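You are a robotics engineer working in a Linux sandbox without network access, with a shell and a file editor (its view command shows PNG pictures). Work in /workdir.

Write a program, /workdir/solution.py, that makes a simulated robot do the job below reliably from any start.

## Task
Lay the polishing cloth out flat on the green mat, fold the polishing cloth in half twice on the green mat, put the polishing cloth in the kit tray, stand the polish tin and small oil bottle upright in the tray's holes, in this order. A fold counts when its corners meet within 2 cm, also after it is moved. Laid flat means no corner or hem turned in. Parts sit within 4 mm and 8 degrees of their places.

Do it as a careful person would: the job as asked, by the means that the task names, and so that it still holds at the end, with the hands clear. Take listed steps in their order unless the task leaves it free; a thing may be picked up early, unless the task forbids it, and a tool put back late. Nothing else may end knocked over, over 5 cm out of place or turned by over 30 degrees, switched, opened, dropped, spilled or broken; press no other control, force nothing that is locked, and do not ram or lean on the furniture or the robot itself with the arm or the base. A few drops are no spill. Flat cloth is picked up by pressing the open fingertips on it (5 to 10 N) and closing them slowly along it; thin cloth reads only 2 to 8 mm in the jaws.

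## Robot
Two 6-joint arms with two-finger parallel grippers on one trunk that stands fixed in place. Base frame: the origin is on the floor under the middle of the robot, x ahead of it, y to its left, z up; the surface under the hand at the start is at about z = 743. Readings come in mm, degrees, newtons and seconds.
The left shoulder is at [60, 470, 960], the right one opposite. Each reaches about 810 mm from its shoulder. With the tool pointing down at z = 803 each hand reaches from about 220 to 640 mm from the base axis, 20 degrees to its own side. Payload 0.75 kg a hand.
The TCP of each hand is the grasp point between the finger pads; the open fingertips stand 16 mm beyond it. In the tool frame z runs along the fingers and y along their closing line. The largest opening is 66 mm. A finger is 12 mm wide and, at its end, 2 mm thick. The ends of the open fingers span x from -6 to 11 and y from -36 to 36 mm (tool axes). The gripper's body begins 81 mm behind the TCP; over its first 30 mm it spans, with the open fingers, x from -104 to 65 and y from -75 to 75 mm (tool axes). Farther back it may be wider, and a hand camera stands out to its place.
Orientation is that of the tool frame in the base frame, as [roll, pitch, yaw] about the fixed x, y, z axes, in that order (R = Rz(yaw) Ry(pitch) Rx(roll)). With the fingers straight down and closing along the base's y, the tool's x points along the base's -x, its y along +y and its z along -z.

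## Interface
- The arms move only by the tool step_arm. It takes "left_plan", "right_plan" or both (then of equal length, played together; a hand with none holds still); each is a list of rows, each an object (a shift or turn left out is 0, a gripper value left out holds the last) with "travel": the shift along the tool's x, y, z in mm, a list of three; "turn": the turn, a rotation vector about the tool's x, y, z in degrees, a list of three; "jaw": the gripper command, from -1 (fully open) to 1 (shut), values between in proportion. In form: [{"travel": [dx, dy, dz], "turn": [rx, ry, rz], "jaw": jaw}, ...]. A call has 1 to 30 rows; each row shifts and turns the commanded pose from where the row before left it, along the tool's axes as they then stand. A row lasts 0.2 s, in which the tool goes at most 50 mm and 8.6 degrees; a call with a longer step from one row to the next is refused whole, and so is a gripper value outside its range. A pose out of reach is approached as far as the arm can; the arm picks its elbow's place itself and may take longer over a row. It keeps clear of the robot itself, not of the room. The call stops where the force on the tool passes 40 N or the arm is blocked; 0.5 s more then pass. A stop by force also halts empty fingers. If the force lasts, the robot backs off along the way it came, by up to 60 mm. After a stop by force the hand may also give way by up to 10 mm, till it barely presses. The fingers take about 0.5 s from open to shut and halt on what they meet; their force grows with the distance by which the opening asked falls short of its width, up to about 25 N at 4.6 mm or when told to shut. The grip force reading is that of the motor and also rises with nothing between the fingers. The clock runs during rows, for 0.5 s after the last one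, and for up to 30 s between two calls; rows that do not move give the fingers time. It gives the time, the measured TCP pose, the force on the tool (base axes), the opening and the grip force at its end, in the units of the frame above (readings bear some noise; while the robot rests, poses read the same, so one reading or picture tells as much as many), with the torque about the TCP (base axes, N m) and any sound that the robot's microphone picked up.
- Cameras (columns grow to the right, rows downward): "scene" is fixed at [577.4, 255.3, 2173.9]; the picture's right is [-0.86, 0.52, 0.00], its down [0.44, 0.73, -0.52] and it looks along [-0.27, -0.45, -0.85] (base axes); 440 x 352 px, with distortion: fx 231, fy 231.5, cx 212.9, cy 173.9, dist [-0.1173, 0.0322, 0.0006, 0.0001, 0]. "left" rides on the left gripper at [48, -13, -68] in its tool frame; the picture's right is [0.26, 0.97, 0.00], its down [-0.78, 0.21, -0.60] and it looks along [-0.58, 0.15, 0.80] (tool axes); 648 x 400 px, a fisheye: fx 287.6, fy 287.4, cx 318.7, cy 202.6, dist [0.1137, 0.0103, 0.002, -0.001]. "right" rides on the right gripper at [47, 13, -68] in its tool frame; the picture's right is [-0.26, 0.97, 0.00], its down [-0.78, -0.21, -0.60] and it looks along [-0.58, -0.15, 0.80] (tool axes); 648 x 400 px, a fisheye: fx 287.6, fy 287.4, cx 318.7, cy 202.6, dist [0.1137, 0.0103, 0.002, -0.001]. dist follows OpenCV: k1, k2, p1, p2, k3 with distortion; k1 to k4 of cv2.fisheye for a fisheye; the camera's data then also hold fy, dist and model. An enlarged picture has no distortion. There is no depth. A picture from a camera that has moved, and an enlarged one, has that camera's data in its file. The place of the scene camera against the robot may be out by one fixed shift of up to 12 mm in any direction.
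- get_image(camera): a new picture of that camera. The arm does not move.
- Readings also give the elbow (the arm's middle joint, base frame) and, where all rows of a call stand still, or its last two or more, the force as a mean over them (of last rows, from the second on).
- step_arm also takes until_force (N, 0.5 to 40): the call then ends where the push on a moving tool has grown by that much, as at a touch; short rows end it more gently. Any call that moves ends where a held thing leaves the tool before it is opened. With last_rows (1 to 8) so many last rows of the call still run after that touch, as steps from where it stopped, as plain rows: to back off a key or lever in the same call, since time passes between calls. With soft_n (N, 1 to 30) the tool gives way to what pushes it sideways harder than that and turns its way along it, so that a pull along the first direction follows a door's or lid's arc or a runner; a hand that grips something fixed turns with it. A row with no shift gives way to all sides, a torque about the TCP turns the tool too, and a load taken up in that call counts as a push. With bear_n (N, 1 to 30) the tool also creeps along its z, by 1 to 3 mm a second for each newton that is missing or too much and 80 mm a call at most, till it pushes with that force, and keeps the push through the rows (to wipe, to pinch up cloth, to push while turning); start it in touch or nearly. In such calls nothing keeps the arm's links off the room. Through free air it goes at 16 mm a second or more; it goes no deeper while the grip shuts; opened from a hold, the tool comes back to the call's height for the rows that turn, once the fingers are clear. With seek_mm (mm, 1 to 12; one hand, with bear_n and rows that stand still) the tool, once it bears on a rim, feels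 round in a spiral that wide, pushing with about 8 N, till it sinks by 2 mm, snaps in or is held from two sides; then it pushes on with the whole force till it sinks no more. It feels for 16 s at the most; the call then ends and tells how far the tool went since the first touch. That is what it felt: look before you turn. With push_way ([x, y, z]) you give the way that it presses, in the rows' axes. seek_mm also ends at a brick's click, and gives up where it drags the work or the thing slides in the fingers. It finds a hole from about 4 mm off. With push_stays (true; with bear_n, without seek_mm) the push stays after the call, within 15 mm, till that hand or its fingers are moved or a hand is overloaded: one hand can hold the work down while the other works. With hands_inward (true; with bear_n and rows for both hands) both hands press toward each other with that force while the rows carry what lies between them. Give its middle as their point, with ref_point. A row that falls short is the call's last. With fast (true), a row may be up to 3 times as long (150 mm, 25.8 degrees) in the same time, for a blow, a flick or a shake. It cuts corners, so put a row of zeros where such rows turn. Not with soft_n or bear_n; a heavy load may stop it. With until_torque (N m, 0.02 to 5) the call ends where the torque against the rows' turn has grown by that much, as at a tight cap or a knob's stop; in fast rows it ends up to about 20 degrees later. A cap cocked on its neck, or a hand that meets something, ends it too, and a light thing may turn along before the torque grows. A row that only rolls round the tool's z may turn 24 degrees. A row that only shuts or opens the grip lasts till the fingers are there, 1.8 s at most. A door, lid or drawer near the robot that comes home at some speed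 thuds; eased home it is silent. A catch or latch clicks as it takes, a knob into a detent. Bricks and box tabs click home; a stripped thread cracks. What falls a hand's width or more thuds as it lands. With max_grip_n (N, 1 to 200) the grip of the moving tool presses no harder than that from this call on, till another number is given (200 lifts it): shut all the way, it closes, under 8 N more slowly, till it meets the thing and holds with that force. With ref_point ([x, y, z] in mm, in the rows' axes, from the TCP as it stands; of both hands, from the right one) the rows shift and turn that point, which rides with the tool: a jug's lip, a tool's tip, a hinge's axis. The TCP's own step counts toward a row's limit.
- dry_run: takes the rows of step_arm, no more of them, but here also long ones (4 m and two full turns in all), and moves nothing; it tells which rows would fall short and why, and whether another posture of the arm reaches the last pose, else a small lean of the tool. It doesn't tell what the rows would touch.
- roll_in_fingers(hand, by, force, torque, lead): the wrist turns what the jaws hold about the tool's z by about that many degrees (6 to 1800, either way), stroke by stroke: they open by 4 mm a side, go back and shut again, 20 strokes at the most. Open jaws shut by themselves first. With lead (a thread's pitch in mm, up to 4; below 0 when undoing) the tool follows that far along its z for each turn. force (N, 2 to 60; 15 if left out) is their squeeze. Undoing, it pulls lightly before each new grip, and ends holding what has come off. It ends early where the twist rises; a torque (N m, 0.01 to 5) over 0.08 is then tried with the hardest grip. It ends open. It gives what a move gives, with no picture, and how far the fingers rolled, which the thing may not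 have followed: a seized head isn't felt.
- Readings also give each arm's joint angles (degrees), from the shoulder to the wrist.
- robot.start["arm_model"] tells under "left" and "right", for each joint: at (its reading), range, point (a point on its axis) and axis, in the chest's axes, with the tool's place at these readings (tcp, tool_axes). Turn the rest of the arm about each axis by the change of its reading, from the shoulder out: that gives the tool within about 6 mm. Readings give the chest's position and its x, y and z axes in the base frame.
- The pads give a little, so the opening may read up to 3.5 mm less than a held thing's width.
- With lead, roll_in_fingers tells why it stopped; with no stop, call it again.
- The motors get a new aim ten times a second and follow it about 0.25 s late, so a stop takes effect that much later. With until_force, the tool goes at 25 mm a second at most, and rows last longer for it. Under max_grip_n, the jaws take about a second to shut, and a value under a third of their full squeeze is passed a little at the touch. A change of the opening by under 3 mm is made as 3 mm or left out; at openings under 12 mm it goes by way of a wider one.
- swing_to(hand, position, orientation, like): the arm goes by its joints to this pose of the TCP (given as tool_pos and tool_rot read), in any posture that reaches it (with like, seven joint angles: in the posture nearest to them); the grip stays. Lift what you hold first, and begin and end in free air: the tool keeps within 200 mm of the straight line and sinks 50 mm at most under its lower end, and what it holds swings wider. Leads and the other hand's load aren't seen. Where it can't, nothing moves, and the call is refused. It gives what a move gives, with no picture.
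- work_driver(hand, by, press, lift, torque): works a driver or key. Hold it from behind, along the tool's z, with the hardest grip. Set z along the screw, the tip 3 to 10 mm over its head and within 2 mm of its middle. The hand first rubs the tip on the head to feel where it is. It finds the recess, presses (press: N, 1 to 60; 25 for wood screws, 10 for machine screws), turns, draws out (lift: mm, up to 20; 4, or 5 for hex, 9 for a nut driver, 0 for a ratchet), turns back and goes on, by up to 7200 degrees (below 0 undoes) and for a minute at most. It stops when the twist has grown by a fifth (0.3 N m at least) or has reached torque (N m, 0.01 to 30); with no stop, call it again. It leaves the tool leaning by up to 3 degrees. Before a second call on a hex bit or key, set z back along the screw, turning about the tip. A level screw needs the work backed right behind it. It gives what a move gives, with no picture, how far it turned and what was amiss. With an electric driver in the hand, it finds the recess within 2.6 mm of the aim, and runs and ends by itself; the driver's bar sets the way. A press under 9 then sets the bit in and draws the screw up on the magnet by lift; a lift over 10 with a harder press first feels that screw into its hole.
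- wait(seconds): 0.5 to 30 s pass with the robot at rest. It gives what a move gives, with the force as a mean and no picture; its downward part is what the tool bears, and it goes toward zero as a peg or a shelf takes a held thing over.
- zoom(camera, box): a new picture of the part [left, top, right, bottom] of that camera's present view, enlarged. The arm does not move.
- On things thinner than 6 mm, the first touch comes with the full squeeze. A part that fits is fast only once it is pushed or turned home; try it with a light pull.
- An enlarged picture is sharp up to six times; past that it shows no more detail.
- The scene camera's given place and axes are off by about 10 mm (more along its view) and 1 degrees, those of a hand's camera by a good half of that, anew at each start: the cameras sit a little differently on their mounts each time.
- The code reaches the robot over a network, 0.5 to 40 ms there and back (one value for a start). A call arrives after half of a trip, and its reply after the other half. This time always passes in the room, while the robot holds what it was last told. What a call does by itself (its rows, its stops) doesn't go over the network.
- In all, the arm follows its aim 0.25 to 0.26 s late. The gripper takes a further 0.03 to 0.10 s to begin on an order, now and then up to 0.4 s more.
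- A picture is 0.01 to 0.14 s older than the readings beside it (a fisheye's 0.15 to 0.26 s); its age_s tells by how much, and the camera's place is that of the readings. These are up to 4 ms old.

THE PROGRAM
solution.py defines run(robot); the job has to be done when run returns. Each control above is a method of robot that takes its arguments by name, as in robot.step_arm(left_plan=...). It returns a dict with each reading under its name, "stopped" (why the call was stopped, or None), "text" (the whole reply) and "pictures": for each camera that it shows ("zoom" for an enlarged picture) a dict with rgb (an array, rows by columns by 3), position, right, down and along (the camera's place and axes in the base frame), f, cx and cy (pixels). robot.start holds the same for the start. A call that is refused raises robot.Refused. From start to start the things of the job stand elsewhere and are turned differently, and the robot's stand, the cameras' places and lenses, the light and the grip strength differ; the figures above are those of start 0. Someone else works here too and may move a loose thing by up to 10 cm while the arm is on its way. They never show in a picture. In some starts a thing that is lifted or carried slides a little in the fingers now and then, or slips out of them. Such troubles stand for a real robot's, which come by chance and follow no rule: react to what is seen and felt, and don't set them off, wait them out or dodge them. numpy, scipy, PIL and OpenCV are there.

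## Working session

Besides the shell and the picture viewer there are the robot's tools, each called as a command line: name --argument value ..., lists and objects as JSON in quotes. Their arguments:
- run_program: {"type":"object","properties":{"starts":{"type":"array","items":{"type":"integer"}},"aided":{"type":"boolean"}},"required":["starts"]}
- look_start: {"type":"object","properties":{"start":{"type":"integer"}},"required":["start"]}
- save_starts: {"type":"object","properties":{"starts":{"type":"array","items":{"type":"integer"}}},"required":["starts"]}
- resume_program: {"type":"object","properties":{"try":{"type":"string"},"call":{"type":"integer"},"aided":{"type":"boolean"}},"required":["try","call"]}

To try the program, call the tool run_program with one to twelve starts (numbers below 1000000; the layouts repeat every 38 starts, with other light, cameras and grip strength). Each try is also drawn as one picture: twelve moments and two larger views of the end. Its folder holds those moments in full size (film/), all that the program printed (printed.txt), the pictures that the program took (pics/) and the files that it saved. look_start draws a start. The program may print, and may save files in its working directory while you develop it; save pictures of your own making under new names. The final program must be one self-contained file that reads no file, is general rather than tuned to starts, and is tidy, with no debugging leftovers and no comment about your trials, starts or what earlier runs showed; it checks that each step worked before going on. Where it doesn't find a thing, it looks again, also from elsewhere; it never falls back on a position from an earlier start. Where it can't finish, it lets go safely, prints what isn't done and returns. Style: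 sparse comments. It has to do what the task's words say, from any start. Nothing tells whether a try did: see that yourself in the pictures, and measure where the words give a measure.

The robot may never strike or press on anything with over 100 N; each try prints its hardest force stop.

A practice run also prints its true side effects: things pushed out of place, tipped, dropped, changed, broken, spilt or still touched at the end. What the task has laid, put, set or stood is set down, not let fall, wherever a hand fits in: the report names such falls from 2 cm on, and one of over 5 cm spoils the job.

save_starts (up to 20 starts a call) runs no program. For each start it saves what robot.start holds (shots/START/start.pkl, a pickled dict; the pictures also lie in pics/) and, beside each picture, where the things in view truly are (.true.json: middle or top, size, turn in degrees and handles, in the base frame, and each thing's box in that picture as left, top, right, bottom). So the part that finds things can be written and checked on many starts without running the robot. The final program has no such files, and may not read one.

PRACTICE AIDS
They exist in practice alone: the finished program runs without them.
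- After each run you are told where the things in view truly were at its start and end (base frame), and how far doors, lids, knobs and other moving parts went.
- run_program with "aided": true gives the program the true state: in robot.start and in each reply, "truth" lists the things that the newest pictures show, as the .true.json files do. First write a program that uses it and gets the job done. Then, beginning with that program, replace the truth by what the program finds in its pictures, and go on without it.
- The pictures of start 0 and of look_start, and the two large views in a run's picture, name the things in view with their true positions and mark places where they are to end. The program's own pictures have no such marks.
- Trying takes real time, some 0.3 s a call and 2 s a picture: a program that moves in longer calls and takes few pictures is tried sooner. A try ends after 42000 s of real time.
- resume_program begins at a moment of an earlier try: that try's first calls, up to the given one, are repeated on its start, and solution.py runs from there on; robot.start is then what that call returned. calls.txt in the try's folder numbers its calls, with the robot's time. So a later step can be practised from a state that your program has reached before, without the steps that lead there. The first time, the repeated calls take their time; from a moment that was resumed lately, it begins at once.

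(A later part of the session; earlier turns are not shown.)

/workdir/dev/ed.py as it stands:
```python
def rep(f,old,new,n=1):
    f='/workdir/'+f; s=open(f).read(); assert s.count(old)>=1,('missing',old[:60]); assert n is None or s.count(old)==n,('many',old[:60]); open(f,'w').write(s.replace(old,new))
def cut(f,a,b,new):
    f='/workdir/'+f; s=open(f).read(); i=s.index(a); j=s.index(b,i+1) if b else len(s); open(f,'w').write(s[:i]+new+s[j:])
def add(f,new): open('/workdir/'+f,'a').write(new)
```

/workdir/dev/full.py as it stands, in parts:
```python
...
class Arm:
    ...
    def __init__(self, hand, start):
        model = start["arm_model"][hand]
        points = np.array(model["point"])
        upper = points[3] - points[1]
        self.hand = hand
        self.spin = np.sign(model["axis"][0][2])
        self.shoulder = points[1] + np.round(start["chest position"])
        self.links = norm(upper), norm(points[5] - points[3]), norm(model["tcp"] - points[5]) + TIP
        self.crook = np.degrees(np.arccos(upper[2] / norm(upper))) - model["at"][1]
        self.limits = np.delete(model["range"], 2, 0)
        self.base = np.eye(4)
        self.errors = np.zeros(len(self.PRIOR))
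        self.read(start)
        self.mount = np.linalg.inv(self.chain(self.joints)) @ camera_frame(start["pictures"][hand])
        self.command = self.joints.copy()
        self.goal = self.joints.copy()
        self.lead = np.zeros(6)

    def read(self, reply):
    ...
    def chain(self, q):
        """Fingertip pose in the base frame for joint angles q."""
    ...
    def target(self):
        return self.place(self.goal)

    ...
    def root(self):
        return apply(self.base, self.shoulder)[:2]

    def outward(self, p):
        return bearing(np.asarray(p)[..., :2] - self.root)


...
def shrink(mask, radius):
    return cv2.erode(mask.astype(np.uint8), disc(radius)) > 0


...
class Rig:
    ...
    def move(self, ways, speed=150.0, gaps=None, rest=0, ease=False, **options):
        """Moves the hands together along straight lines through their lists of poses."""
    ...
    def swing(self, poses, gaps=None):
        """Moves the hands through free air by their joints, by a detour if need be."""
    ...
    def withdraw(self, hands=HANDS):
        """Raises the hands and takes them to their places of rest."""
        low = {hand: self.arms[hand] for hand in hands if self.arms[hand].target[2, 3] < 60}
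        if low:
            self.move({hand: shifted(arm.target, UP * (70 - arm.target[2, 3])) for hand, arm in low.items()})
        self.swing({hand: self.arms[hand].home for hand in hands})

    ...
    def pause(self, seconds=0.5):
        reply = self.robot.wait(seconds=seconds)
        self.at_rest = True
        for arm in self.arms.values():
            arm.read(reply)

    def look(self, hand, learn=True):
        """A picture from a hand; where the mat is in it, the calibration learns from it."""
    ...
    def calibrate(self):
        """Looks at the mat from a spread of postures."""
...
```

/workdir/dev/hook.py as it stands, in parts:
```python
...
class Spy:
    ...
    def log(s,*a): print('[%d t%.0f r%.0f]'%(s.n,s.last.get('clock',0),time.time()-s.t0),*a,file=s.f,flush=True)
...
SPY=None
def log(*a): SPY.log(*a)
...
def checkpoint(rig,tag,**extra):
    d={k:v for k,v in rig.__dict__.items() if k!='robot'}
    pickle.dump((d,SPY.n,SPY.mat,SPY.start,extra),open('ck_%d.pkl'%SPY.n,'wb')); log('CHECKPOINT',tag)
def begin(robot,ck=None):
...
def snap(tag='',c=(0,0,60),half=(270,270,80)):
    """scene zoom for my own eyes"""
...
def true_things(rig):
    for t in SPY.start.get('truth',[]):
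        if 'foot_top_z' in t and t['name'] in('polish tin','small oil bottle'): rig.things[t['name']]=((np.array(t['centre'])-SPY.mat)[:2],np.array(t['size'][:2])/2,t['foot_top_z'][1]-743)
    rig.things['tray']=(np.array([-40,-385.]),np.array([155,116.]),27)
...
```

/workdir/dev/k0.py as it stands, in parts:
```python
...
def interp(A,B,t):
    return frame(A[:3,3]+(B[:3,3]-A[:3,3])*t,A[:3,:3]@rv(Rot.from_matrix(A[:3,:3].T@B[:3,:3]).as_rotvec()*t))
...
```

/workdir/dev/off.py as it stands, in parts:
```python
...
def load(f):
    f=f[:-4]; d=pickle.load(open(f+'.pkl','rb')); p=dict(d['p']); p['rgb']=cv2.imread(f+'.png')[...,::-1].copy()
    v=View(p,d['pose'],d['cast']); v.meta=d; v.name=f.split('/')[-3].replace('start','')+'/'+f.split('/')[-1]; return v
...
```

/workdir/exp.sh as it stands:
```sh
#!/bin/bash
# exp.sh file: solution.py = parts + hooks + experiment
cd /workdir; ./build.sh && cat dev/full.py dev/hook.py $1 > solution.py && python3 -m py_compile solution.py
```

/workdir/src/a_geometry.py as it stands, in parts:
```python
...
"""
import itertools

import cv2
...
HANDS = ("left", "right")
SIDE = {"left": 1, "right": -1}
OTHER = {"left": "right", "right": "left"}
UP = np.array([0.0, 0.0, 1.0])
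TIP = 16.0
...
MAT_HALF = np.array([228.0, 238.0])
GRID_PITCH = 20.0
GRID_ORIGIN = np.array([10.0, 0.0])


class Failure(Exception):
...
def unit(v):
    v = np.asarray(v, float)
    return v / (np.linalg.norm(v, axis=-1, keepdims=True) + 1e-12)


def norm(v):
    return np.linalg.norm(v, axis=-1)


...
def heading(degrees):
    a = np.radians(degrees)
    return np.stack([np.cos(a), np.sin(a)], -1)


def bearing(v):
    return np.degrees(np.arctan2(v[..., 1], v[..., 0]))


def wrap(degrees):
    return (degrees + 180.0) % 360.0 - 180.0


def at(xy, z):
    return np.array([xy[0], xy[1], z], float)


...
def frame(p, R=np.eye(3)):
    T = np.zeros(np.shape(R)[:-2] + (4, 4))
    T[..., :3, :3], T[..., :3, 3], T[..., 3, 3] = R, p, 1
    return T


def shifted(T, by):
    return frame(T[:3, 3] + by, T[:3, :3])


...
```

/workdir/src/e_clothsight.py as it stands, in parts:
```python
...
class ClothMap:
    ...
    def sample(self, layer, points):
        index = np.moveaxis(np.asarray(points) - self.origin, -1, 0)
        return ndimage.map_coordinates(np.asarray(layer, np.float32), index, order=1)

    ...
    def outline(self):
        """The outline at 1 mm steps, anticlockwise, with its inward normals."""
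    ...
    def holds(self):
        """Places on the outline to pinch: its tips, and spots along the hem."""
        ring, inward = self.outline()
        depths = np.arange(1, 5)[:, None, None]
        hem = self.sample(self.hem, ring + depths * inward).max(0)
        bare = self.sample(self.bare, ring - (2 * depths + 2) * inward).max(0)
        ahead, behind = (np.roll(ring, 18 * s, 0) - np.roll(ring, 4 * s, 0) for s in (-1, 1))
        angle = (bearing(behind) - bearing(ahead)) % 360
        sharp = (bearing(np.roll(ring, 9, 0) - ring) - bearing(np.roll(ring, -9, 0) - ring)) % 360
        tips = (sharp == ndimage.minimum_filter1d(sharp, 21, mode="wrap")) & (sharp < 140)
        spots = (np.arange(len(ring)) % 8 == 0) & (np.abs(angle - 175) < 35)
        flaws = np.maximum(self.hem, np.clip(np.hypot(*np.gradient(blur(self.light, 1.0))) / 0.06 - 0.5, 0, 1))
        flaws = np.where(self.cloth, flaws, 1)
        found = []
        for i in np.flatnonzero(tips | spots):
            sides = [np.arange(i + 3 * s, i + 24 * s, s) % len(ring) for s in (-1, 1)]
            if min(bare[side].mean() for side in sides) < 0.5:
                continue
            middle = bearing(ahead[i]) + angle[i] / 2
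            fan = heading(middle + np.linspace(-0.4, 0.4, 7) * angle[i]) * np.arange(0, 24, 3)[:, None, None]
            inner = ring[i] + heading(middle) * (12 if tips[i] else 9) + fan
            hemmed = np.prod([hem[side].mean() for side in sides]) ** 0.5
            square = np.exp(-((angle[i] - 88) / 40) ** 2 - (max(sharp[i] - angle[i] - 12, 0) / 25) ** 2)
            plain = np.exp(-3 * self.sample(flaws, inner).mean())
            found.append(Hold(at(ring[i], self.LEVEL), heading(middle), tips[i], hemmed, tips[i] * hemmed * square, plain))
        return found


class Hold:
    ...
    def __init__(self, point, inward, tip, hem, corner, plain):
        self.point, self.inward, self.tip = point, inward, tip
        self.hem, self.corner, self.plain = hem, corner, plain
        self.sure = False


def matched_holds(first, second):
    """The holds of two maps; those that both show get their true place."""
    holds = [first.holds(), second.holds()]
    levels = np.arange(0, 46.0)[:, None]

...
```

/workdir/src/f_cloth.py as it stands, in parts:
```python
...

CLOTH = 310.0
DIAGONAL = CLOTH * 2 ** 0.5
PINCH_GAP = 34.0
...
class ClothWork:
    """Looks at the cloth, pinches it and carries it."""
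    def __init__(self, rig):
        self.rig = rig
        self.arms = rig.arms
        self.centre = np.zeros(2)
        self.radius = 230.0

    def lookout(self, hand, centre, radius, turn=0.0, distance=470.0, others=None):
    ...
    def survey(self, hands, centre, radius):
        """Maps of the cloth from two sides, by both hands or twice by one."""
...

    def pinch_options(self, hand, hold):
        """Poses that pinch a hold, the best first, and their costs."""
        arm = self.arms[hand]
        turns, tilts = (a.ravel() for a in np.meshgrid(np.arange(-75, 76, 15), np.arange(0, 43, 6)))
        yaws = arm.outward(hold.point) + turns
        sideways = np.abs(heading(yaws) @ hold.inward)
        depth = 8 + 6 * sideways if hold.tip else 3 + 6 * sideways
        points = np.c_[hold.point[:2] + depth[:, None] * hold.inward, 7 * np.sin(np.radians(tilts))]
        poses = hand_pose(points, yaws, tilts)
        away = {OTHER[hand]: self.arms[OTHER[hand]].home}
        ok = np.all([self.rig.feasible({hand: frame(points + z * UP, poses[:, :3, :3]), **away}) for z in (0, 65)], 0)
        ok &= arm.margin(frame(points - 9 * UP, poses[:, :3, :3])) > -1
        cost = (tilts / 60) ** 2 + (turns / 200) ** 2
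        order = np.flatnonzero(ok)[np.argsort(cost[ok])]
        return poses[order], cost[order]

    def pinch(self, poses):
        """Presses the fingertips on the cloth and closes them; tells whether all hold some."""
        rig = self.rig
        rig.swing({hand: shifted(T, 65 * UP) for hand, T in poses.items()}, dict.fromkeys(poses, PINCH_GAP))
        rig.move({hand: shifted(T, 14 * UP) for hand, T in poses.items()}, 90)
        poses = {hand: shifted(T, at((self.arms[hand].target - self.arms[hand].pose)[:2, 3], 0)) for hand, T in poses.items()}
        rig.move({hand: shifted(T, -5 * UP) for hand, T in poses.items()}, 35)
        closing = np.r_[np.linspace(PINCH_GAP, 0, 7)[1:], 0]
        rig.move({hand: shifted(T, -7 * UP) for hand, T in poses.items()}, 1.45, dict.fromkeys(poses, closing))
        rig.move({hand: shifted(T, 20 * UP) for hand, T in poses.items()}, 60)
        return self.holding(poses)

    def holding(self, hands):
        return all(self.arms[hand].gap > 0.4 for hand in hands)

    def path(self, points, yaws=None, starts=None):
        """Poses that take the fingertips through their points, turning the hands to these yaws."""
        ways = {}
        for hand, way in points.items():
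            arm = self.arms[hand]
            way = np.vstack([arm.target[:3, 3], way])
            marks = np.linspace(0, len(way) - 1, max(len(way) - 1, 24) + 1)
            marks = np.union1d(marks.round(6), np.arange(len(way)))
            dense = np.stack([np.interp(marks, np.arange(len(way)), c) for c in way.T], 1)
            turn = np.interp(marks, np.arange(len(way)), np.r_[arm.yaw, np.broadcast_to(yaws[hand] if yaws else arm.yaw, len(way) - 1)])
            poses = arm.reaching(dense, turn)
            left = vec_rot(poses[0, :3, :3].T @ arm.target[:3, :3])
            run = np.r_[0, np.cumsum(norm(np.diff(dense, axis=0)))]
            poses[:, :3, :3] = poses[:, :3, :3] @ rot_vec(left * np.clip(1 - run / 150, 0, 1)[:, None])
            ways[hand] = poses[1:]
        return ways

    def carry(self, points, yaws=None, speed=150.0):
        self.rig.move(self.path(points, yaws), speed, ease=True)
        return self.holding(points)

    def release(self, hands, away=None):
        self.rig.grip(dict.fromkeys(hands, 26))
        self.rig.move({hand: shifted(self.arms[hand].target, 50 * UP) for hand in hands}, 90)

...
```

View /workdir/pics/a.png

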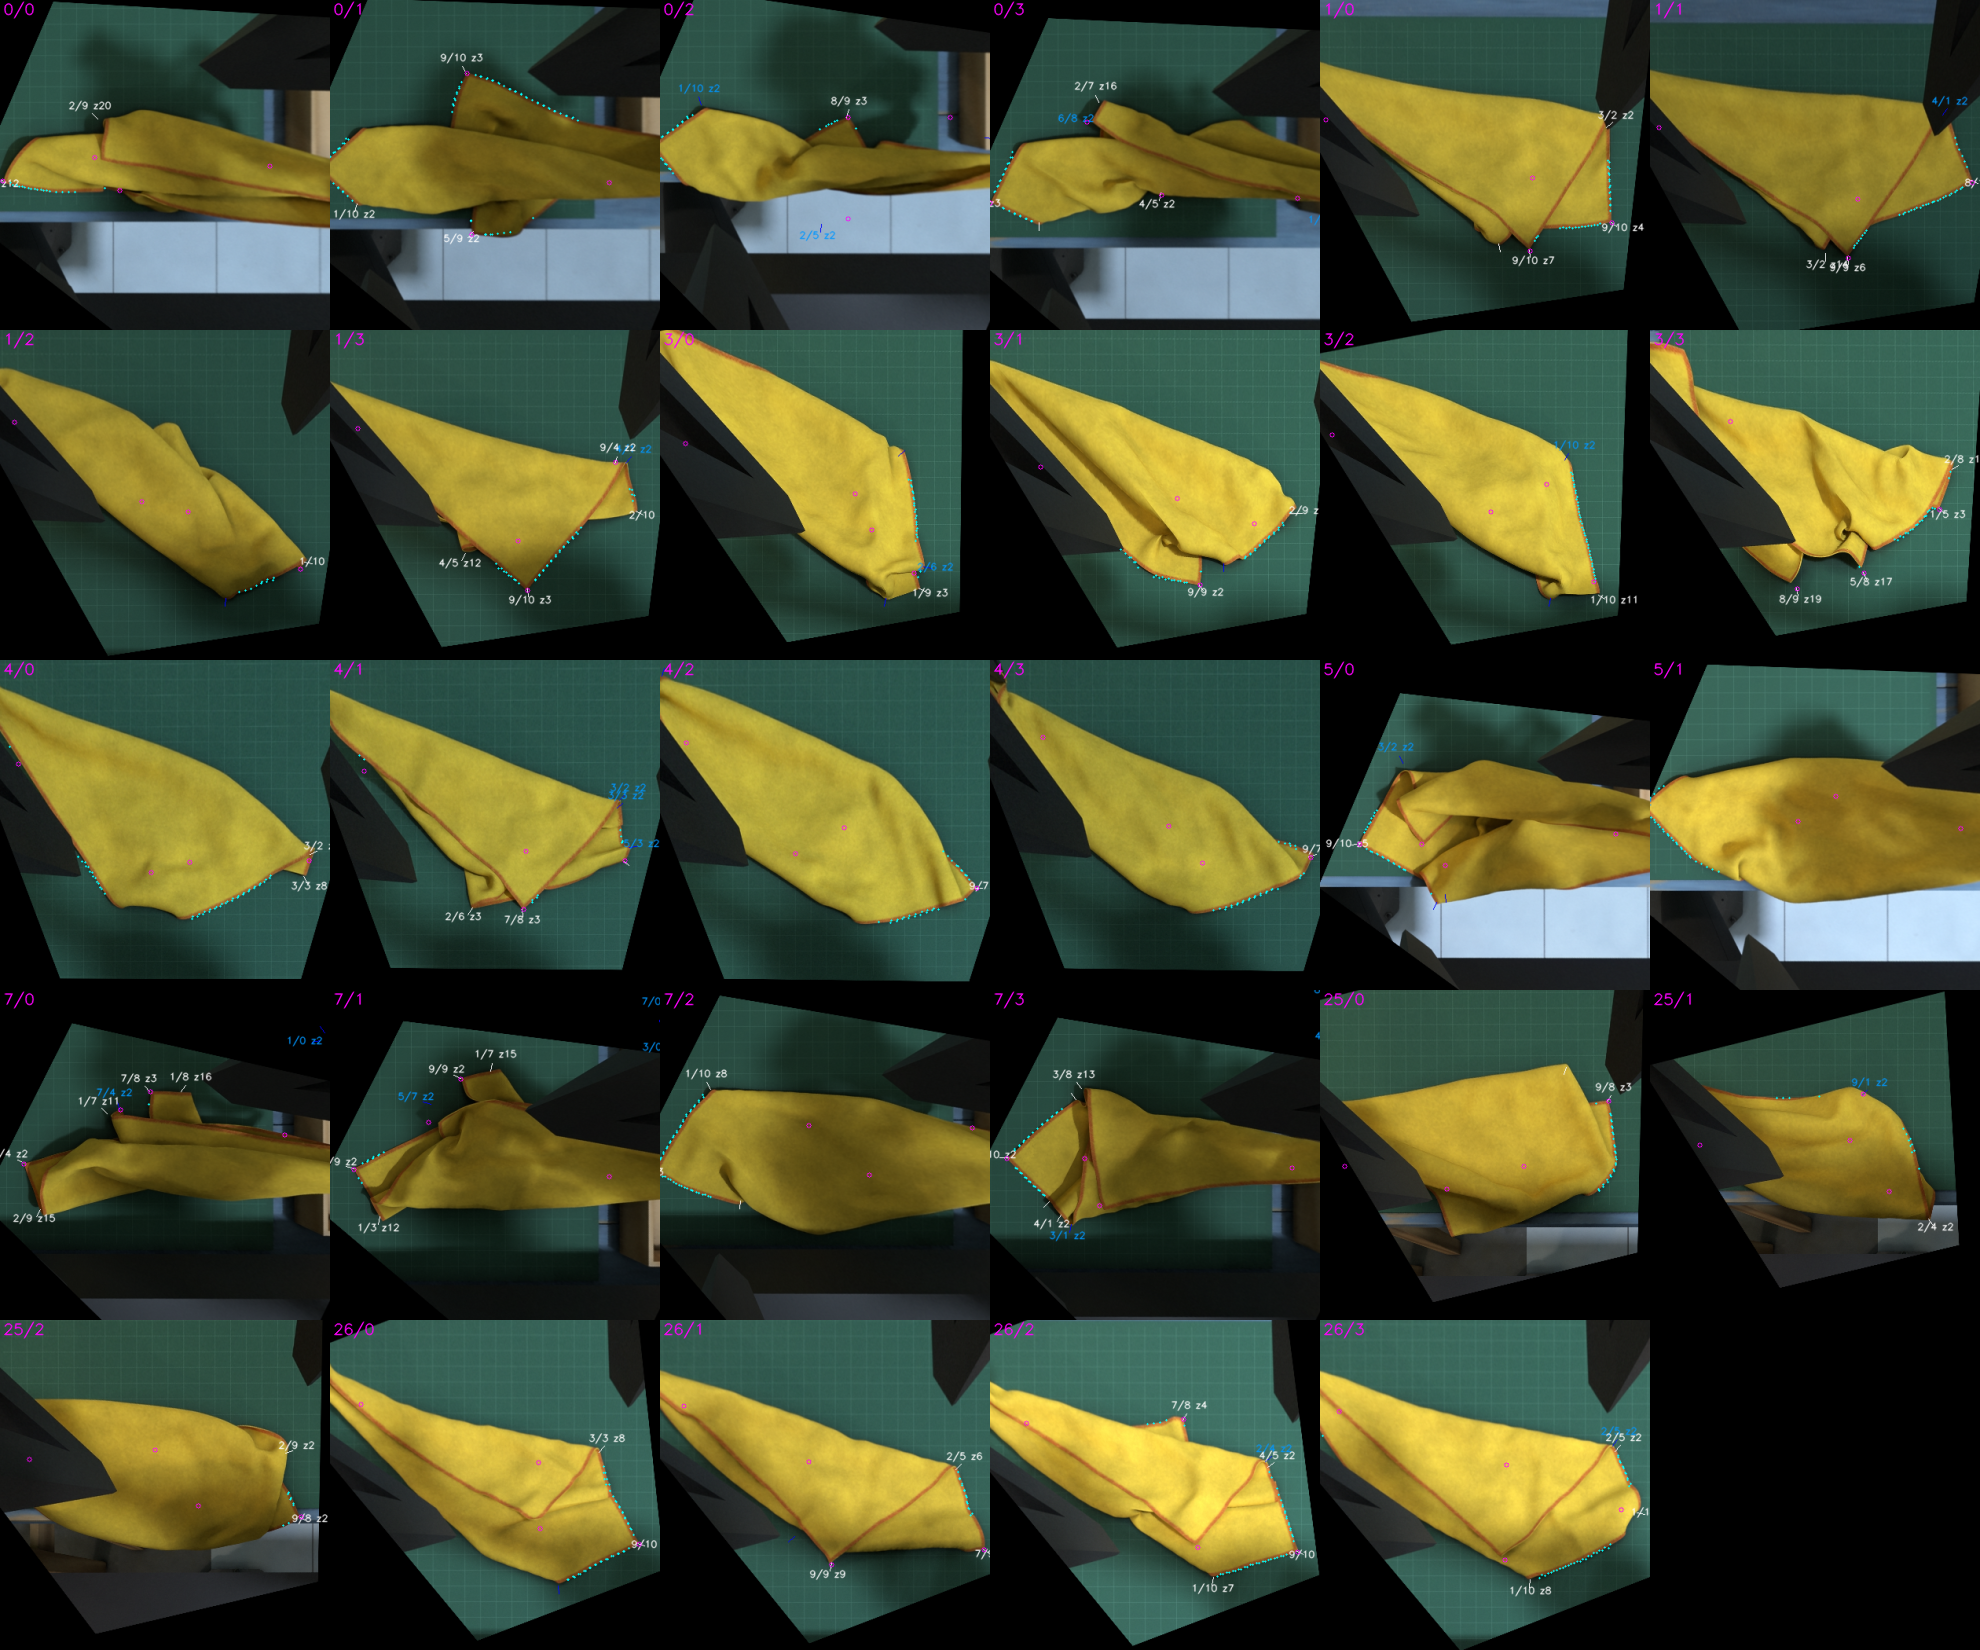

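```bash
cd /workdir && python3 - <<'E'
import sys,pickle; sys.path.insert(0,'dev')
from ed import *
print(pickle.load(open('shots/0/start.pkl','rb'))['arm_model']['left']['range'])
# holds: longer hem measure
rep('src/e_clothsight.py','''            plain = np.exp(-3 * self.sample(flaws, inner).mean())
''','''            plain = np.exp(-3 * self.sample(flaws, inner).mean())
            if tips[i]:
                plain *= np.exp(-1.5 * self.sample(flaws, inner + 0.8 * fan).mean())
''')
add('src/e_clothsight.py','''

class Patch:
    """The cloth as a four-sided patch, from maps that share their origin."""

    def __init__(self, sheets):
        whole = copy.copy(sheets[0])
        whole.cloth = np.any([sheet.cloth for sheet in sheets], 0)
        whole.cloth &= ~np.any([shrink(sheet.bare, 1) for sheet in sheets], 0)
        whole.hem = np.max([sheet.hem for sheet in sheets], 0)
        ring, inward = whole.outline()
        box = cv2.boxPoints(cv2.minAreaRect(ring.astype(np.float32)))
        index = np.sort([np.argmax(ring @ (corner - box.mean(0))) for corner in box])
        self.whole = whole
        self.corners = ring[index]
        self.centre = self.corners.mean(0)
        self.sides = norm(np.roll(self.corners, -1, 0) - self.corners)
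        self.area = whole.cloth.sum()
        hem = whole.sample(whole.hem, ring + np.arange(0, 6)[:, None, None] * inward).max(0)
        self.hemless = (ndimage.uniform_filter1d(hem, 5, mode="wrap") < 0.4).sum()
        self.inner_hem = (shrink(whole.cloth, 11) & (whole.hem > 0.7)).sum()
        ahead, behind = (ring[(index + 25 * s) % len(ring)] - self.corners for s in (1, -1))
        self.angles = (bearing(behind) - bearing(ahead)) % 360

    @property
    def flat(self):
        return (self.sides.min() > 0.95 * CLOTH and self.area > 0.93 * CLOTH ** 2 and self.hemless < 6
                and self.inner_hem < 15 and np.abs(self.angles - 92).max() < 14)
''')
rep('src/a_geometry.py','import itertools\n','import copy\nimport itertools\n')
rep('src/a_geometry.py','GRID_ORIGIN = np.array([10.0, 0.0])\n','GRID_ORIGIN = np.array([10.0, 0.0])\nCLOTH = 310.0\n')
rep('src/f_cloth.py','CLOTH = 310.0\n','')
rep('src/f_cloth.py','''        self.centre = np.zeros(2)
        self.radius = 230.0
''','''        self.front = (self.arms["left"].root + self.arms["right"].root) / 2 + [370, 0]
        self.twists = {}
        self.missed = []
''')
cut('src/f_cloth.py','    def pinch(self','    def holding','''    def pinch(self, poses):
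        """Presses the fingertips on the cloth and closes them; tells whether all hold some."""
        rig = self.rig
        rig.swing({hand: shifted(T, 65 * UP) for hand, T in poses.items()}, dict.fromkeys(poses, PINCH_GAP))
        rig.move({hand: shifted(T, 14 * UP) for hand, T in poses.items()}, 90)
        poses = {hand: shifted(T, at((self.arms[hand].target - self.arms[hand].pose)[:2, 3], 0)) for hand, T in poses.items()}
        rig.move({hand: shifted(T, -5 * UP) for hand, T in poses.items()}, 35)
        closing = np.r_[np.linspace(PINCH_GAP, 0, 7)[1:], 0]
        if rig.move({hand: shifted(T, -7 * UP) for hand, T in poses.items()}, 1.45, dict.fromkeys(poses, closing)):
            rig.move({hand: shifted(T, -7 * UP) for hand, T in poses.items()}, 12, dict.fromkeys(poses, 0))
        rig.move({hand: shifted(T, 20 * UP) for hand, T in poses.items()}, 60, dict.fromkeys(poses, 0))
        return self.holding(poses)

    def take(self, hands, holds, worth):
        """Pinches the best of the holds with one of the hands; returns the hand and the hold."""
        choices = []
        for hold in sorted((hold for hold in holds if worth(hold) > 0), key=worth)[-14:]:
            tried = sum(norm(hold.point - point) < 25 for point in self.missed)
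            for hand in hands:
                poses, costs = self.pinch_options(hand, hold, len(hands) == 2)
                if len(poses):
                    choices.append((worth(hold) - 0.3 * costs[0] - 0.5 * tried, hand, poses[0], hold))
        if not choices:
            return None, None
        _, hand, pose, hold = max(choices, key=lambda choice: choice[0])
        if len(hands) == 2:
            self.rig.withdraw([OTHER[hand]])
        if not self.pinch({hand: pose}):
            self.missed.append(hold.point)
            self.release([hand])
            return None, None
        self.twists[hand] = self.arms[hand].yaw - bearing(hold.inward)
        return hand, hold

''')
rep('src/f_cloth.py','def pinch_options(self, hand, hold):','def pinch_options(self, hand, hold, alone=True):')
rep('src/f_cloth.py','away = {OTHER[hand]: self.arms[OTHER[hand]].home}','away = {OTHER[hand]: self.arms[OTHER[hand]].home} if alone else {}')
cut('src/f_cloth.py','    def release(self',None,'''    def release(self, hands):
        poses = {hand: self.arms[hand].target for hand in hands}
        self.rig.move({hand: shifted(T, UP) for hand, T in poses.items()}, 1.7, dict.fromkeys(hands, [14, 22, 30]))
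        self.rig.move({hand: shifted(T, 50 * UP) for hand, T in poses.items()}, 90, ease=True)

    def trail(self, hand, twist):
        """Hangs the cloth from one hand and draws it out on the mat; returns where its wide end lies."""
        arm, side = self.arms[hand], SIDE[hand]
        x = np.clip(self.front[0], -90, 20)
        y = side * max(side * arm.root[1] - np.sqrt(750 ** 2 - (x - arm.root[0]) ** 2), -180 - 20 * side)
        start, last = np.array([x, y, DIAGONAL + 15]), 200.0 if side > 0 else -270.0
        end = np.array([x, last, max(80.0, (DIAGONAL + 50 - abs(last - y)) / 0.75)])
        here = arm.target[:3, 3]
        yaw = arm.outward((start + end) / 2) + twist
        wide = np.array([x, y + side * 130])
        rise = at(0.6 * here[:2] + 0.4 * wide, max(here[2], 260))
        if self.carry({hand: [rise, at((rise + start) / 2, start[2]), start]}, {hand: [(arm.yaw + yaw) / 2, yaw, yaw]}, 190):
            self.carry({hand: [start + [0, side * 60, -45], end]}, speed=130)
        return wide

    def drape(self, span, start, end, yaws):
        """Hangs the cloth between both hands above start and draws it down onto the mat to end."""
        left, right = (self.arms[hand].target[:3, 3] for hand in HANDS)
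        share = np.linspace(0, 1, 13)[1:]
        early = np.minimum(1.5 * share, 1)
        middles = (left + right) / 2 + (start - (left + right) / 2) * np.c_[share ** 2, share, early]
        first = bearing(left - right)
        halves = unit(np.c_[heading(first + wrap(90 - first) * early), unit(left - right)[2] * (1 - early)]) / 2
        halves *= np.interp(share, [0, 0.4, 1], [norm(left - right), min(norm(left - right), span - 20), span])[:, None]
        yaws = {hand: arm.yaw + (yaws[hand] - arm.yaw) * share for hand, arm in self.arms.items()}
        if not self.carry({hand: middles + SIDE[hand] * halves for hand in HANDS}, yaws):
            return False
        self.rig.pause()
        ahead = unit(at(end - start, 0))
        way = np.array([start + 60 * ahead - 45 * UP, end - 45 * ahead + 35 * UP, end])
        return self.carry({hand: way + SIDE[hand] * halves[-1] for hand in HANDS}, speed=110)

    def lay_out(self, span, way=-1):
        """Lays the cloth flat from its two held corners, toward the robot or (way 1) away from it."""
        free = MAT_HALF - CLOTH / 2 - 28
        place = np.clip(self.front, -free, free)
        start = at(place - [way * (CLOTH / 2 + 25) - 20, 0], CLOTH + 15)
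        end = at(place + [way * (CLOTH / 2 - 8), 0], 10)
        yaws = {}
        for hand, arm in self.arms.items():
            out = arm.outward(end + [0, SIDE[hand] * span / 2, 0])
            wanted = bearing(np.array([-way, -SIDE[hand]])) + self.twists[hand]
            yaws[hand] = out + np.clip(wrap(wanted - out), -100, 100)
        return self.drape(span, start, end, yaws)

    def take_neighbour(self, holder, place, hem_will_do):
        """The free hand pinches a corner next to the held one, or else a spot on a far hem."""
        hand, held = OTHER[holder], self.arms[holder].pose[:3, 3]
        sheets = self.survey([hand], place, 170)
        if len(sheets) < 2:
            return None

        def worth(hold):
            distance = norm(hold.point - held)
            if hold.tip:
                return (0.8 * CLOTH < distance < 1.04 * CLOTH and hold.grade > 0.45) * (0.6 + hold.grade)
            usable = hem_will_do and hold.sure and hold.hem > 0.7 and 1.08 * CLOTH < distance < 1.25 * CLOTH
            return usable * (hold.plain - abs(distance - 1.15 * CLOTH) / 100 - 0.3)

        return self.take([hand], matched_holds(*sheets), worth)[1]

    def find_neighbour(self, holder):
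        """With one corner held, works the next one free and pinches it."""
        hand = OTHER[holder]
        for twist in (0, 70, -70, 110, -30):
            self.rig.withdraw([hand])
            place = self.trail(holder, SIDE[holder] * twist)
            if not self.holding([holder]):
                return False
            hold = self.take_neighbour(holder, place, True)
            if hold and not hold.tip:
                span = norm((self.arms["left"].pose - self.arms["right"].pose)[:3, 3])
                place = np.clip(self.front + [60, 0], [-10, -40], [90, 10])
                near = max(-170.0, self.front[0] - 170)
                end = np.array([near, place[1], max(15.0, 270 - (place[0] - near))])
                if self.drape(span, at(place + [45, 0], 285), end, {h: -SIDE[h] * 45 for h in HANDS}):
                    self.release([hand])
                    hold = self.take_neighbour(holder, place, False)
            if hold and hold.tip:
                return self.holding(HANDS)
            if not self.holding([holder]):
                return False
        return False
''')
rep('src/e_clothsight.py','''        self.sure = False
''','''        self.sure = False

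    @property
    def grade(self):
        """How likely a pinch here takes one corner alone."""
        return self.corner * (0.35 + 0.65 * self.plain) * (1 if self.sure else 0.6) * np.exp(-(self.point[2] / 40) ** 2)
''')
E
cat >> dev/hook.py <<'E'
def traced(cls,name,fmt=None):
    f=getattr(cls,name)
    def g(self,*a,**k):
        r=f(self,*a,**k); log(name,fmt(self,r,*a) if fmt else r); return r
    setattr(cls,name,g)
def hs(k): return k and '%s in%d tip%d c%.2f p%.2f s%d'%(k.point.astype(int),bearing(k.inward),k.tip,k.corner,k.plain,k.sure)
def gaps_(): return [a.gap for a in SPY.rig.arms.values()]
traced(ClothWork,'take',lambda s,r,*a:(r[0],hs(r[1])))
traced(ClothWork,'pinch',lambda s,r,P,*a:(r,gaps_(),[(h,T[:3,3].astype(int).tolist(),int(bearing(-T[:2,0])),int(np.degrees(np.arccos(-T[2,2])))) for h,T in P.items()]))
traced(ClothWork,'drape',lambda s,r,span,*a:(r,int(span),gaps_()))
def ps(P): return 'flat' if P.flat else 'NOTFLAT',P.sides,P.angles,P.area**.5,P.hemless,P.inner_hem,P.centre
E
cat > dev/e3.py <<'E'
@guarded
def run(robot):
    rig=begin(robot); rig.calibrate(); true_things(rig); W=ClothWork(rig)
    a=rig.arms['left']; T=a.chain(a.command)@frame(-TIP*UP); log('before',a.command-a.joints)
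    r=rig.robot.swing_to(hand='left',position=T[:3,3].tolist(),orientation=Rotation.from_matrix(T[:3,:3]).as_euler('xyz',degrees=True).tolist()); a.read(r); log('after',a.command-a.joints,r['text'][:100])
    for i in range(4):
        S=W.survey(HANDS,np.zeros(2),230)
        h,k=W.take(HANDS,matched_holds(*S),lambda k:k.grade)
        if h: break
    ok=W.find_neighbour(h); checkpoint(rig,'two',twists=W.twists); log(ok)
    if ok:
        W.lay_out(CLOTH-18); snap('laid'); rig.look('left'); rig.look('right'); W.release(HANDS)
        P=Patch(W.survey(HANDS,np.zeros(2),230)); log(*ps(P)); snap('end'); checkpoint(rig,'flat'); print(*ps(P))
E
./exp.sh dev/e3.py
```

```text
[[-175.0, 175.0], [-104.0, 70.0], [0.0, 0.0], [2.0, 178.0], [-175.0, 175.0], [-105.0, 126.0], [-175.0, 175.0]]
```

run_program --starts '[0,1,3,4,5,7,18,25,26]' --aided true

```text
start 0: the program ran to its end; ended at 167 s after 104 calls; force stops 0; side effects: none; picture: runs/009_start0/film.png
truly, at the start (base frame, mm): polishing cloth middle [527.0, -31.0, 758.0], its own corners [[487.0, 74.0, 751.0], [524.0, -35.0, 744.0], [611.0, -105.0, 747.0], [472.0, 26.0, 749.0]], 24% lying open; green mat top [493.0, -19.0, 743.0], turned -90.0 degrees; kit tray top [414.0, -404.0, 745.0], turned -90.0 degrees; polish tin middle [313.0, 280.0, 754.0], turned -92.0 degrees; small oil bottle middle [448.0, 271.0, 777.0], turned 172.0 degrees; kit tray middle [453.0, -404.0, 755.0], turned -90.0 degrees
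truly, at the end (base frame, mm): polishing cloth middle [438.0, -19.0, 745.0], its own corners [[607.0, 138.0, 746.0], [588.0, -186.0, 744.0], [273.0, -168.0, 753.0], [294.0, 148.0, 750.0]], 96% lying open; green mat top [493.0, -19.0, 743.0], turned -90.0 degrees; kit tray top [414.0, -404.0, 745.0], turned -90.0 degrees; polish tin middle [313.0, 280.0, 754.0], turned -92.0 degrees; small oil bottle middle [448.0, 271.0, 777.0], turned 172.0 degrees
NOTFLAT [312.9 322.6 314.8 319.5] [ 43.5 102.3  95.4  83.5] 321.2864765283469 33 0 [-51.6   3.4]

start 1: the program ran to its end; ended at 236 s after 132 calls; force stops 1, the hardest at 41 N; side effects: none; picture: runs/009_start1/film.png
truly, at the start (base frame, mm): polishing cloth middle [370.0, 15.0, 760.0], its own corners [[332.0, 120.0, 744.0], [368.0, 17.0, 744.0], [432.0, -127.0, 744.0], [307.0, 67.0, 744.0]], 27% lying open; green mat top [393.0, 81.0, 743.0], turned -90.0 degrees; kit tray top [314.0, -304.0, 745.0], turned -90.0 degrees; polish tin middle [351.0, 391.0, 754.0], turned -119.0 degrees; small oil bottle middle [595.0, 386.0, 777.0], turned -56.0 degrees; four-slot shelf middle [383.0, 780.0, 746.0], turned -90.0 degrees; three-slot shelf middle [473.0, 780.0, 746.0], turned -90.0 degrees; kit tray middle [353.0, -304.0, 755.0], turned -90.0 degrees; sample fob middle [554.0, 766.0, 760.0], turned -90.0 degrees; sample fob middle [554.0, 719.0, 760.0], turned -90.0 degrees; yellow sample disc middle [602.0, 731.0, 773.0], turned -90.0 degrees; red sample disc middle [602.0, 789.0, 773.0], turned -90.0 degrees; sample holder middle [578.0, 790.0, 748.0], turned -90.0 degrees
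truly, at the end (base frame, mm): polishing cloth middle [393.0, 19.0, 748.0], its own corners [[275.0, -116.0, 769.0], [551.0, -123.0, 744.0], [486.0, 3.0, 744.0], [228.0, 138.0, 756.0]], 69% lying open; green mat top [393.0, 81.0, 743.0], turned -90.0 degrees; kit tray top [314.0, -304.0, 745.0], turned -90.0 degrees; polish tin middle [351.0, 391.0, 754.0], turned -119.0 degrees; small oil bottle middle [595.0, 386.0, 777.0], turned -56.0 degrees; kit tray middle [353.0, -304.0, 755.0], turned -90.0 degrees
NOTFLAT [289.7 187.9 322.5 264.1] [ 83.7 103.6 144.4  78.7] 272.53440149823285 375 1 [  5.8 -84.3]

start 3: the program ran to its end; ended at 141 s after 91 calls; force stops 0; side effects: none; picture: runs/009_start3/film.png
truly, at the start (base frame, mm): polishing cloth middle [380.0, 110.0, 761.0], its own corners [[317.0, 189.0, 744.0], [388.0, 115.0, 744.0], [488.0, 10.0, 744.0], [319.0, 130.0, 748.0]], 21% lying open; green mat top [443.0, 131.0, 743.0], turned -90.0 degrees; kit tray top [364.0, -254.0, 745.0], turned -90.0 degrees; polish tin middle [497.0, 422.0, 754.0], turned 90.0 degrees; small oil bottle middle [262.0, 423.0, 777.0], turned -114.0 degrees; kit tray middle [403.0, -254.0, 755.0], turned -90.0 degrees
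truly, at the end (base frame, mm): polishing cloth middle [413.0, 70.0, 745.0], its own corners [[235.0, -71.0, 748.0], [548.0, -109.0, 749.0], [595.0, 212.0, 747.0], [285.0, 245.0, 749.0]], 98% lying open; green mat top [443.0, 131.0, 743.0], turned -90.0 degrees; kit tray top [364.0, -254.0, 745.0], turned -90.0 degrees; polish tin middle [497.0, 422.0, 754.0], turned 90.0 degrees; small oil bottle middle [262.0, 423.0, 777.0], turned -114.0 degrees; kit tray middle [403.0, -254.0, 755.0], turned -90.0 degrees
NOTFLAT [314.2 324.9 311.3 322.9] [ 94.9  98.8  89.1 105.7] 324.5150227647404 43 0 [-25.4 -61.7]

start 4: the program ran to its end; ended at 165 s after 103 calls; force stops 0; side effects: none; picture: runs/009_start4/film.png
truly, at the start (base frame, mm): polishing cloth middle [576.0, -12.0, 758.0], its own corners [[541.0, 92.0, 748.0], [565.0, -12.0, 744.0], [678.0, -125.0, 745.0], [504.0, 33.0, 744.0]], 26% lying open; green mat top [493.0, -19.0, 743.0], turned -90.0 degrees; kit tray top [414.0, -404.0, 745.0], turned -90.0 degrees; polish tin middle [419.0, 273.0, 754.0], turned 114.0 degrees; small oil bottle middle [293.0, 301.0, 777.0], turned 128.0 degrees; kit tray middle [453.0, -404.0, 755.0], turned -90.0 degrees
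truly, at the end (base frame, mm): polishing cloth middle [446.0, -1.0, 744.0], its own corners [[606.0, 166.0, 744.0], [606.0, -161.0, 744.0], [290.0, -161.0, 745.0], [282.0, 156.0, 749.0]], 97% lying open; green mat top [493.0, -19.0, 743.0], turned -90.0 degrees; kit tray top [414.0, -404.0, 745.0], turned -90.0 degrees; polish tin middle [419.0, 273.0, 754.0], turned 114.0 degrees; small oil bottle middle [293.0, 301.0, 777.0], turned 128.0 degrees
NOTFLAT [310.3 325.4 325.1 325.5] [77.5 98.3 95.9 81.8] 324.6721423220662 0 0 [-45.9  18.1]

start 5: the program ran to its end; ended at 317 s after 178 calls; force stops 0; side effects: none; picture: runs/009_start5/film.png
truly, at the start (base frame, mm): polishing cloth middle [582.0, -43.0, 759.0], its own corners [[525.0, 72.0, 744.0], [584.0, -44.0, 744.0], [669.0, -143.0, 744.0], [479.0, -66.0, 744.0]], 30% lying open; green mat top [493.0, -19.0, 743.0], turned -90.0 degrees; kit tray top [414.0, -404.0, 745.0], turned -90.0 degrees; polish tin middle [427.0, 292.0, 754.0], turned 145.0 degrees; small oil bottle middle [528.0, 276.0, 777.0], turned 164.0 degrees; kit tray middle [453.0, -404.0, 755.0], turned -90.0 degrees
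truly, at the end (base frame, mm): polishing cloth middle [431.0, -2.0, 746.0], its own corners [[565.0, -32.0, 759.0], [575.0, 156.0, 745.0], [270.0, 132.0, 758.0], [301.0, -150.0, 751.0]], 79% lying open; green mat top [493.0, -19.0, 743.0], turned -90.0 degrees; kit tray top [414.0, -404.0, 745.0], turned -90.0 degrees; polish tin middle [427.0, 292.0, 754.0], turned 145.0 degrees; small oil bottle middle [528.0, 276.0, 777.0], turned 164.0 degrees
NOTFLAT [303.4 250.2 310.9 309. ] [ 28.3 100.1 106.2  75.9] 291.65390448269335 339 1846 [-58.7  28.9]

start 7: the program ran to its end; ended at 227 s after 132 calls; force stops 0; side effects: none; picture: runs/009_start7/film.png
truly, at the start (base frame, mm): polishing cloth middle [419.0, -140.0, 759.0], its own corners [[383.0, -40.0, 744.0], [418.0, -135.0, 744.0], [520.0, -235.0, 744.0], [349.0, -121.0, 744.0]], 27% lying open; green mat top [393.0, -69.0, 743.0], turned -90.0 degrees; kit tray top [314.0, -454.0, 745.0], turned -90.0 degrees; polish tin middle [251.0, 242.0, 754.0], turned 137.0 degrees; small oil bottle middle [504.0, 246.0, 777.0], turned 69.0 degrees; kit tray middle [353.0, -454.0, 755.0], turned -90.0 degrees
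truly, at the end (base frame, mm): polishing cloth middle [369.0, -7.0, 749.0], its own corners [[463.0, 131.0, 750.0], [495.0, -168.0, 744.0], [253.0, -164.0, 771.0], [302.0, 146.0, 748.0]], 67% lying open; green mat top [393.0, -69.0, 743.0], turned -90.0 degrees; kit tray top [314.0, -454.0, 745.0], turned -90.0 degrees; polish tin middle [251.0, 242.0, 754.0], turned 137.0 degrees; small oil bottle middle [504.0, 246.0, 777.0], turned 69.0 degrees
NOTFLAT [252.9 272.8 230.8 289.3] [ 78.7 103.7 173.6 130.5] 269.5663183708232 392 1324 [-17.7  46. ]

start 18: the program ran to its end; ended at 238 s after 140 calls; force stops 0; side effects: none; picture: runs/009_start18/film.png
truly, at the start (base frame, mm): polishing cloth middle [522.0, -119.0, 756.0], its own corners [[451.0, -15.0, 744.0], [534.0, -125.0, 744.0], [637.0, -224.0, 744.0], [450.0, -128.0, 744.0]], 28% lying open; green mat top [543.0, -69.0, 743.0], turned -90.0 degrees; kit tray top [464.0, -454.0, 745.0], turned -90.0 degrees; polish tin middle [521.0, 280.0, 754.0], turned -161.0 degrees; small oil bottle middle [559.0, 208.0, 777.0], turned 171.0 degrees; four-slot shelf middle [533.0, 630.0, 746.0], turned -90.0 degrees; three-slot shelf middle [623.0, 630.0, 746.0], turned -90.0 degrees; kit tray middle [503.0, -454.0, 755.0], turned -90.0 degrees; sample fob middle [704.0, 616.0, 760.0], turned -90.0 degrees; sample fob middle [704.0, 569.0, 760.0], turned -90.0 degrees; sample holder middle [728.0, 640.0, 748.0], turned -90.0 degrees; red sample disc middle [752.0, 639.0, 773.0], turned -90.0 degrees; yellow sample disc middle [752.0, 581.0, 773.0], turned -90.0 degrees
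truly, at the end (base frame, mm): polishing cloth middle [472.0, -23.0, 745.0], its own corners [[362.0, 111.0, 761.0], [362.0, -165.0, 747.0], [613.0, -198.0, 744.0], [633.0, 123.0, 751.0]], 86% lying open; green mat top [543.0, -69.0, 743.0], turned -90.0 degrees; kit tray top [464.0, -454.0, 745.0], turned -90.0 degrees; polish tin middle [521.0, 280.0, 754.0], turned -161.0 degrees; small oil bottle middle [559.0, 208.0, 777.0], turned 171.0 degrees
NOTFLAT [279.8 323.8 248.7 310.5] [ 90.2 100.1 105.8 139.3] 304.115109785752 304 1307 [-49.4  47.3]

start 25: the program ran to its end; ended at 197 s after 120 calls; force stops 0; side effects: none; picture: runs/009_start25/film.png
truly, at the start (base frame, mm): polishing cloth middle [459.0, 85.0, 756.0], its own corners [[372.0, 138.0, 744.0], [453.0, 63.0, 744.0], [587.0, 59.0, 749.0], [372.0, 69.0, 744.0]], 25% lying open; green mat top [493.0, 81.0, 743.0], turned -90.0 degrees; kit tray top [414.0, -304.0, 745.0], turned -90.0 degrees; polish tin middle [329.0, 388.0, 754.0], turned 165.0 degrees; small oil bottle middle [512.0, 371.0, 777.0], turned 117.0 degrees
truly, at the end (base frame, mm): polishing cloth middle [418.0, 27.0, 746.0], its own corners [[304.0, -117.0, 752.0], [562.0, -147.0, 746.0], [579.0, 181.0, 744.0], [288.0, 172.0, 757.0]], 84% lying open; green mat top [493.0, 81.0, 743.0], turned -90.0 degrees; kit tray top [414.0, -304.0, 745.0], turned -90.0 degrees; polish tin middle [329.0, 388.0, 754.0], turned 165.0 degrees; small oil bottle middle [512.0, 371.0, 777.0], turned 117.0 degrees; kit tray middle [453.0, -304.0, 755.0], turned -90.0 degrees
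NOTFLAT [287.5 326.9 299.8 285. ] [108.6  91.7  99.   82.6] 300.5278689239985 299 672 [-68.9 -57.2]

start 26: the program ran to its end; ended at 140 s after 91 calls; force stops 0; side effects: none; picture: runs/009_start26/film.png
truly, at the start (base frame, mm): polishing cloth middle [347.0, 136.0, 759.0], its own corners [[265.0, 191.0, 744.0], [342.0, 139.0, 744.0], [487.0, 90.0, 744.0], [275.0, 114.0, 744.0]], 27% lying open; green mat top [393.0, 131.0, 743.0], turned -90.0 degrees; kit tray top [314.0, -254.0, 745.0], turned -90.0 degrees; polish tin middle [280.0, 436.0, 754.0], turned 155.0 degrees; small oil bottle middle [506.0, 416.0, 777.0], turned 86.0 degrees; kit tray middle [353.0, -254.0, 755.0], turned -90.0 degrees
truly, at the end (base frame, mm): polishing cloth middle [371.0, 74.0, 748.0], its own corners [[519.0, -88.0, 744.0], [281.0, -68.0, 748.0], [271.0, 235.0, 750.0], [505.0, 234.0, 744.0]], 77% lying open; green mat top [393.0, 131.0, 743.0], turned -90.0 degrees; kit tray top [314.0, -254.0, 745.0], turned -90.0 degrees; polish tin middle [280.0, 436.0, 754.0], turned 155.0 degrees; small oil bottle middle [506.0, 416.0, 777.0], turned 86.0 degrees; kit tray middle [353.0, -254.0, 755.0], turned -90.0 degrees
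NOTFLAT [266.9 322.8 232.5 287.3] [123.8  99.9 104.7  90.1] 285.6588874864565 307 412 [ -5.3 -48.9]
```

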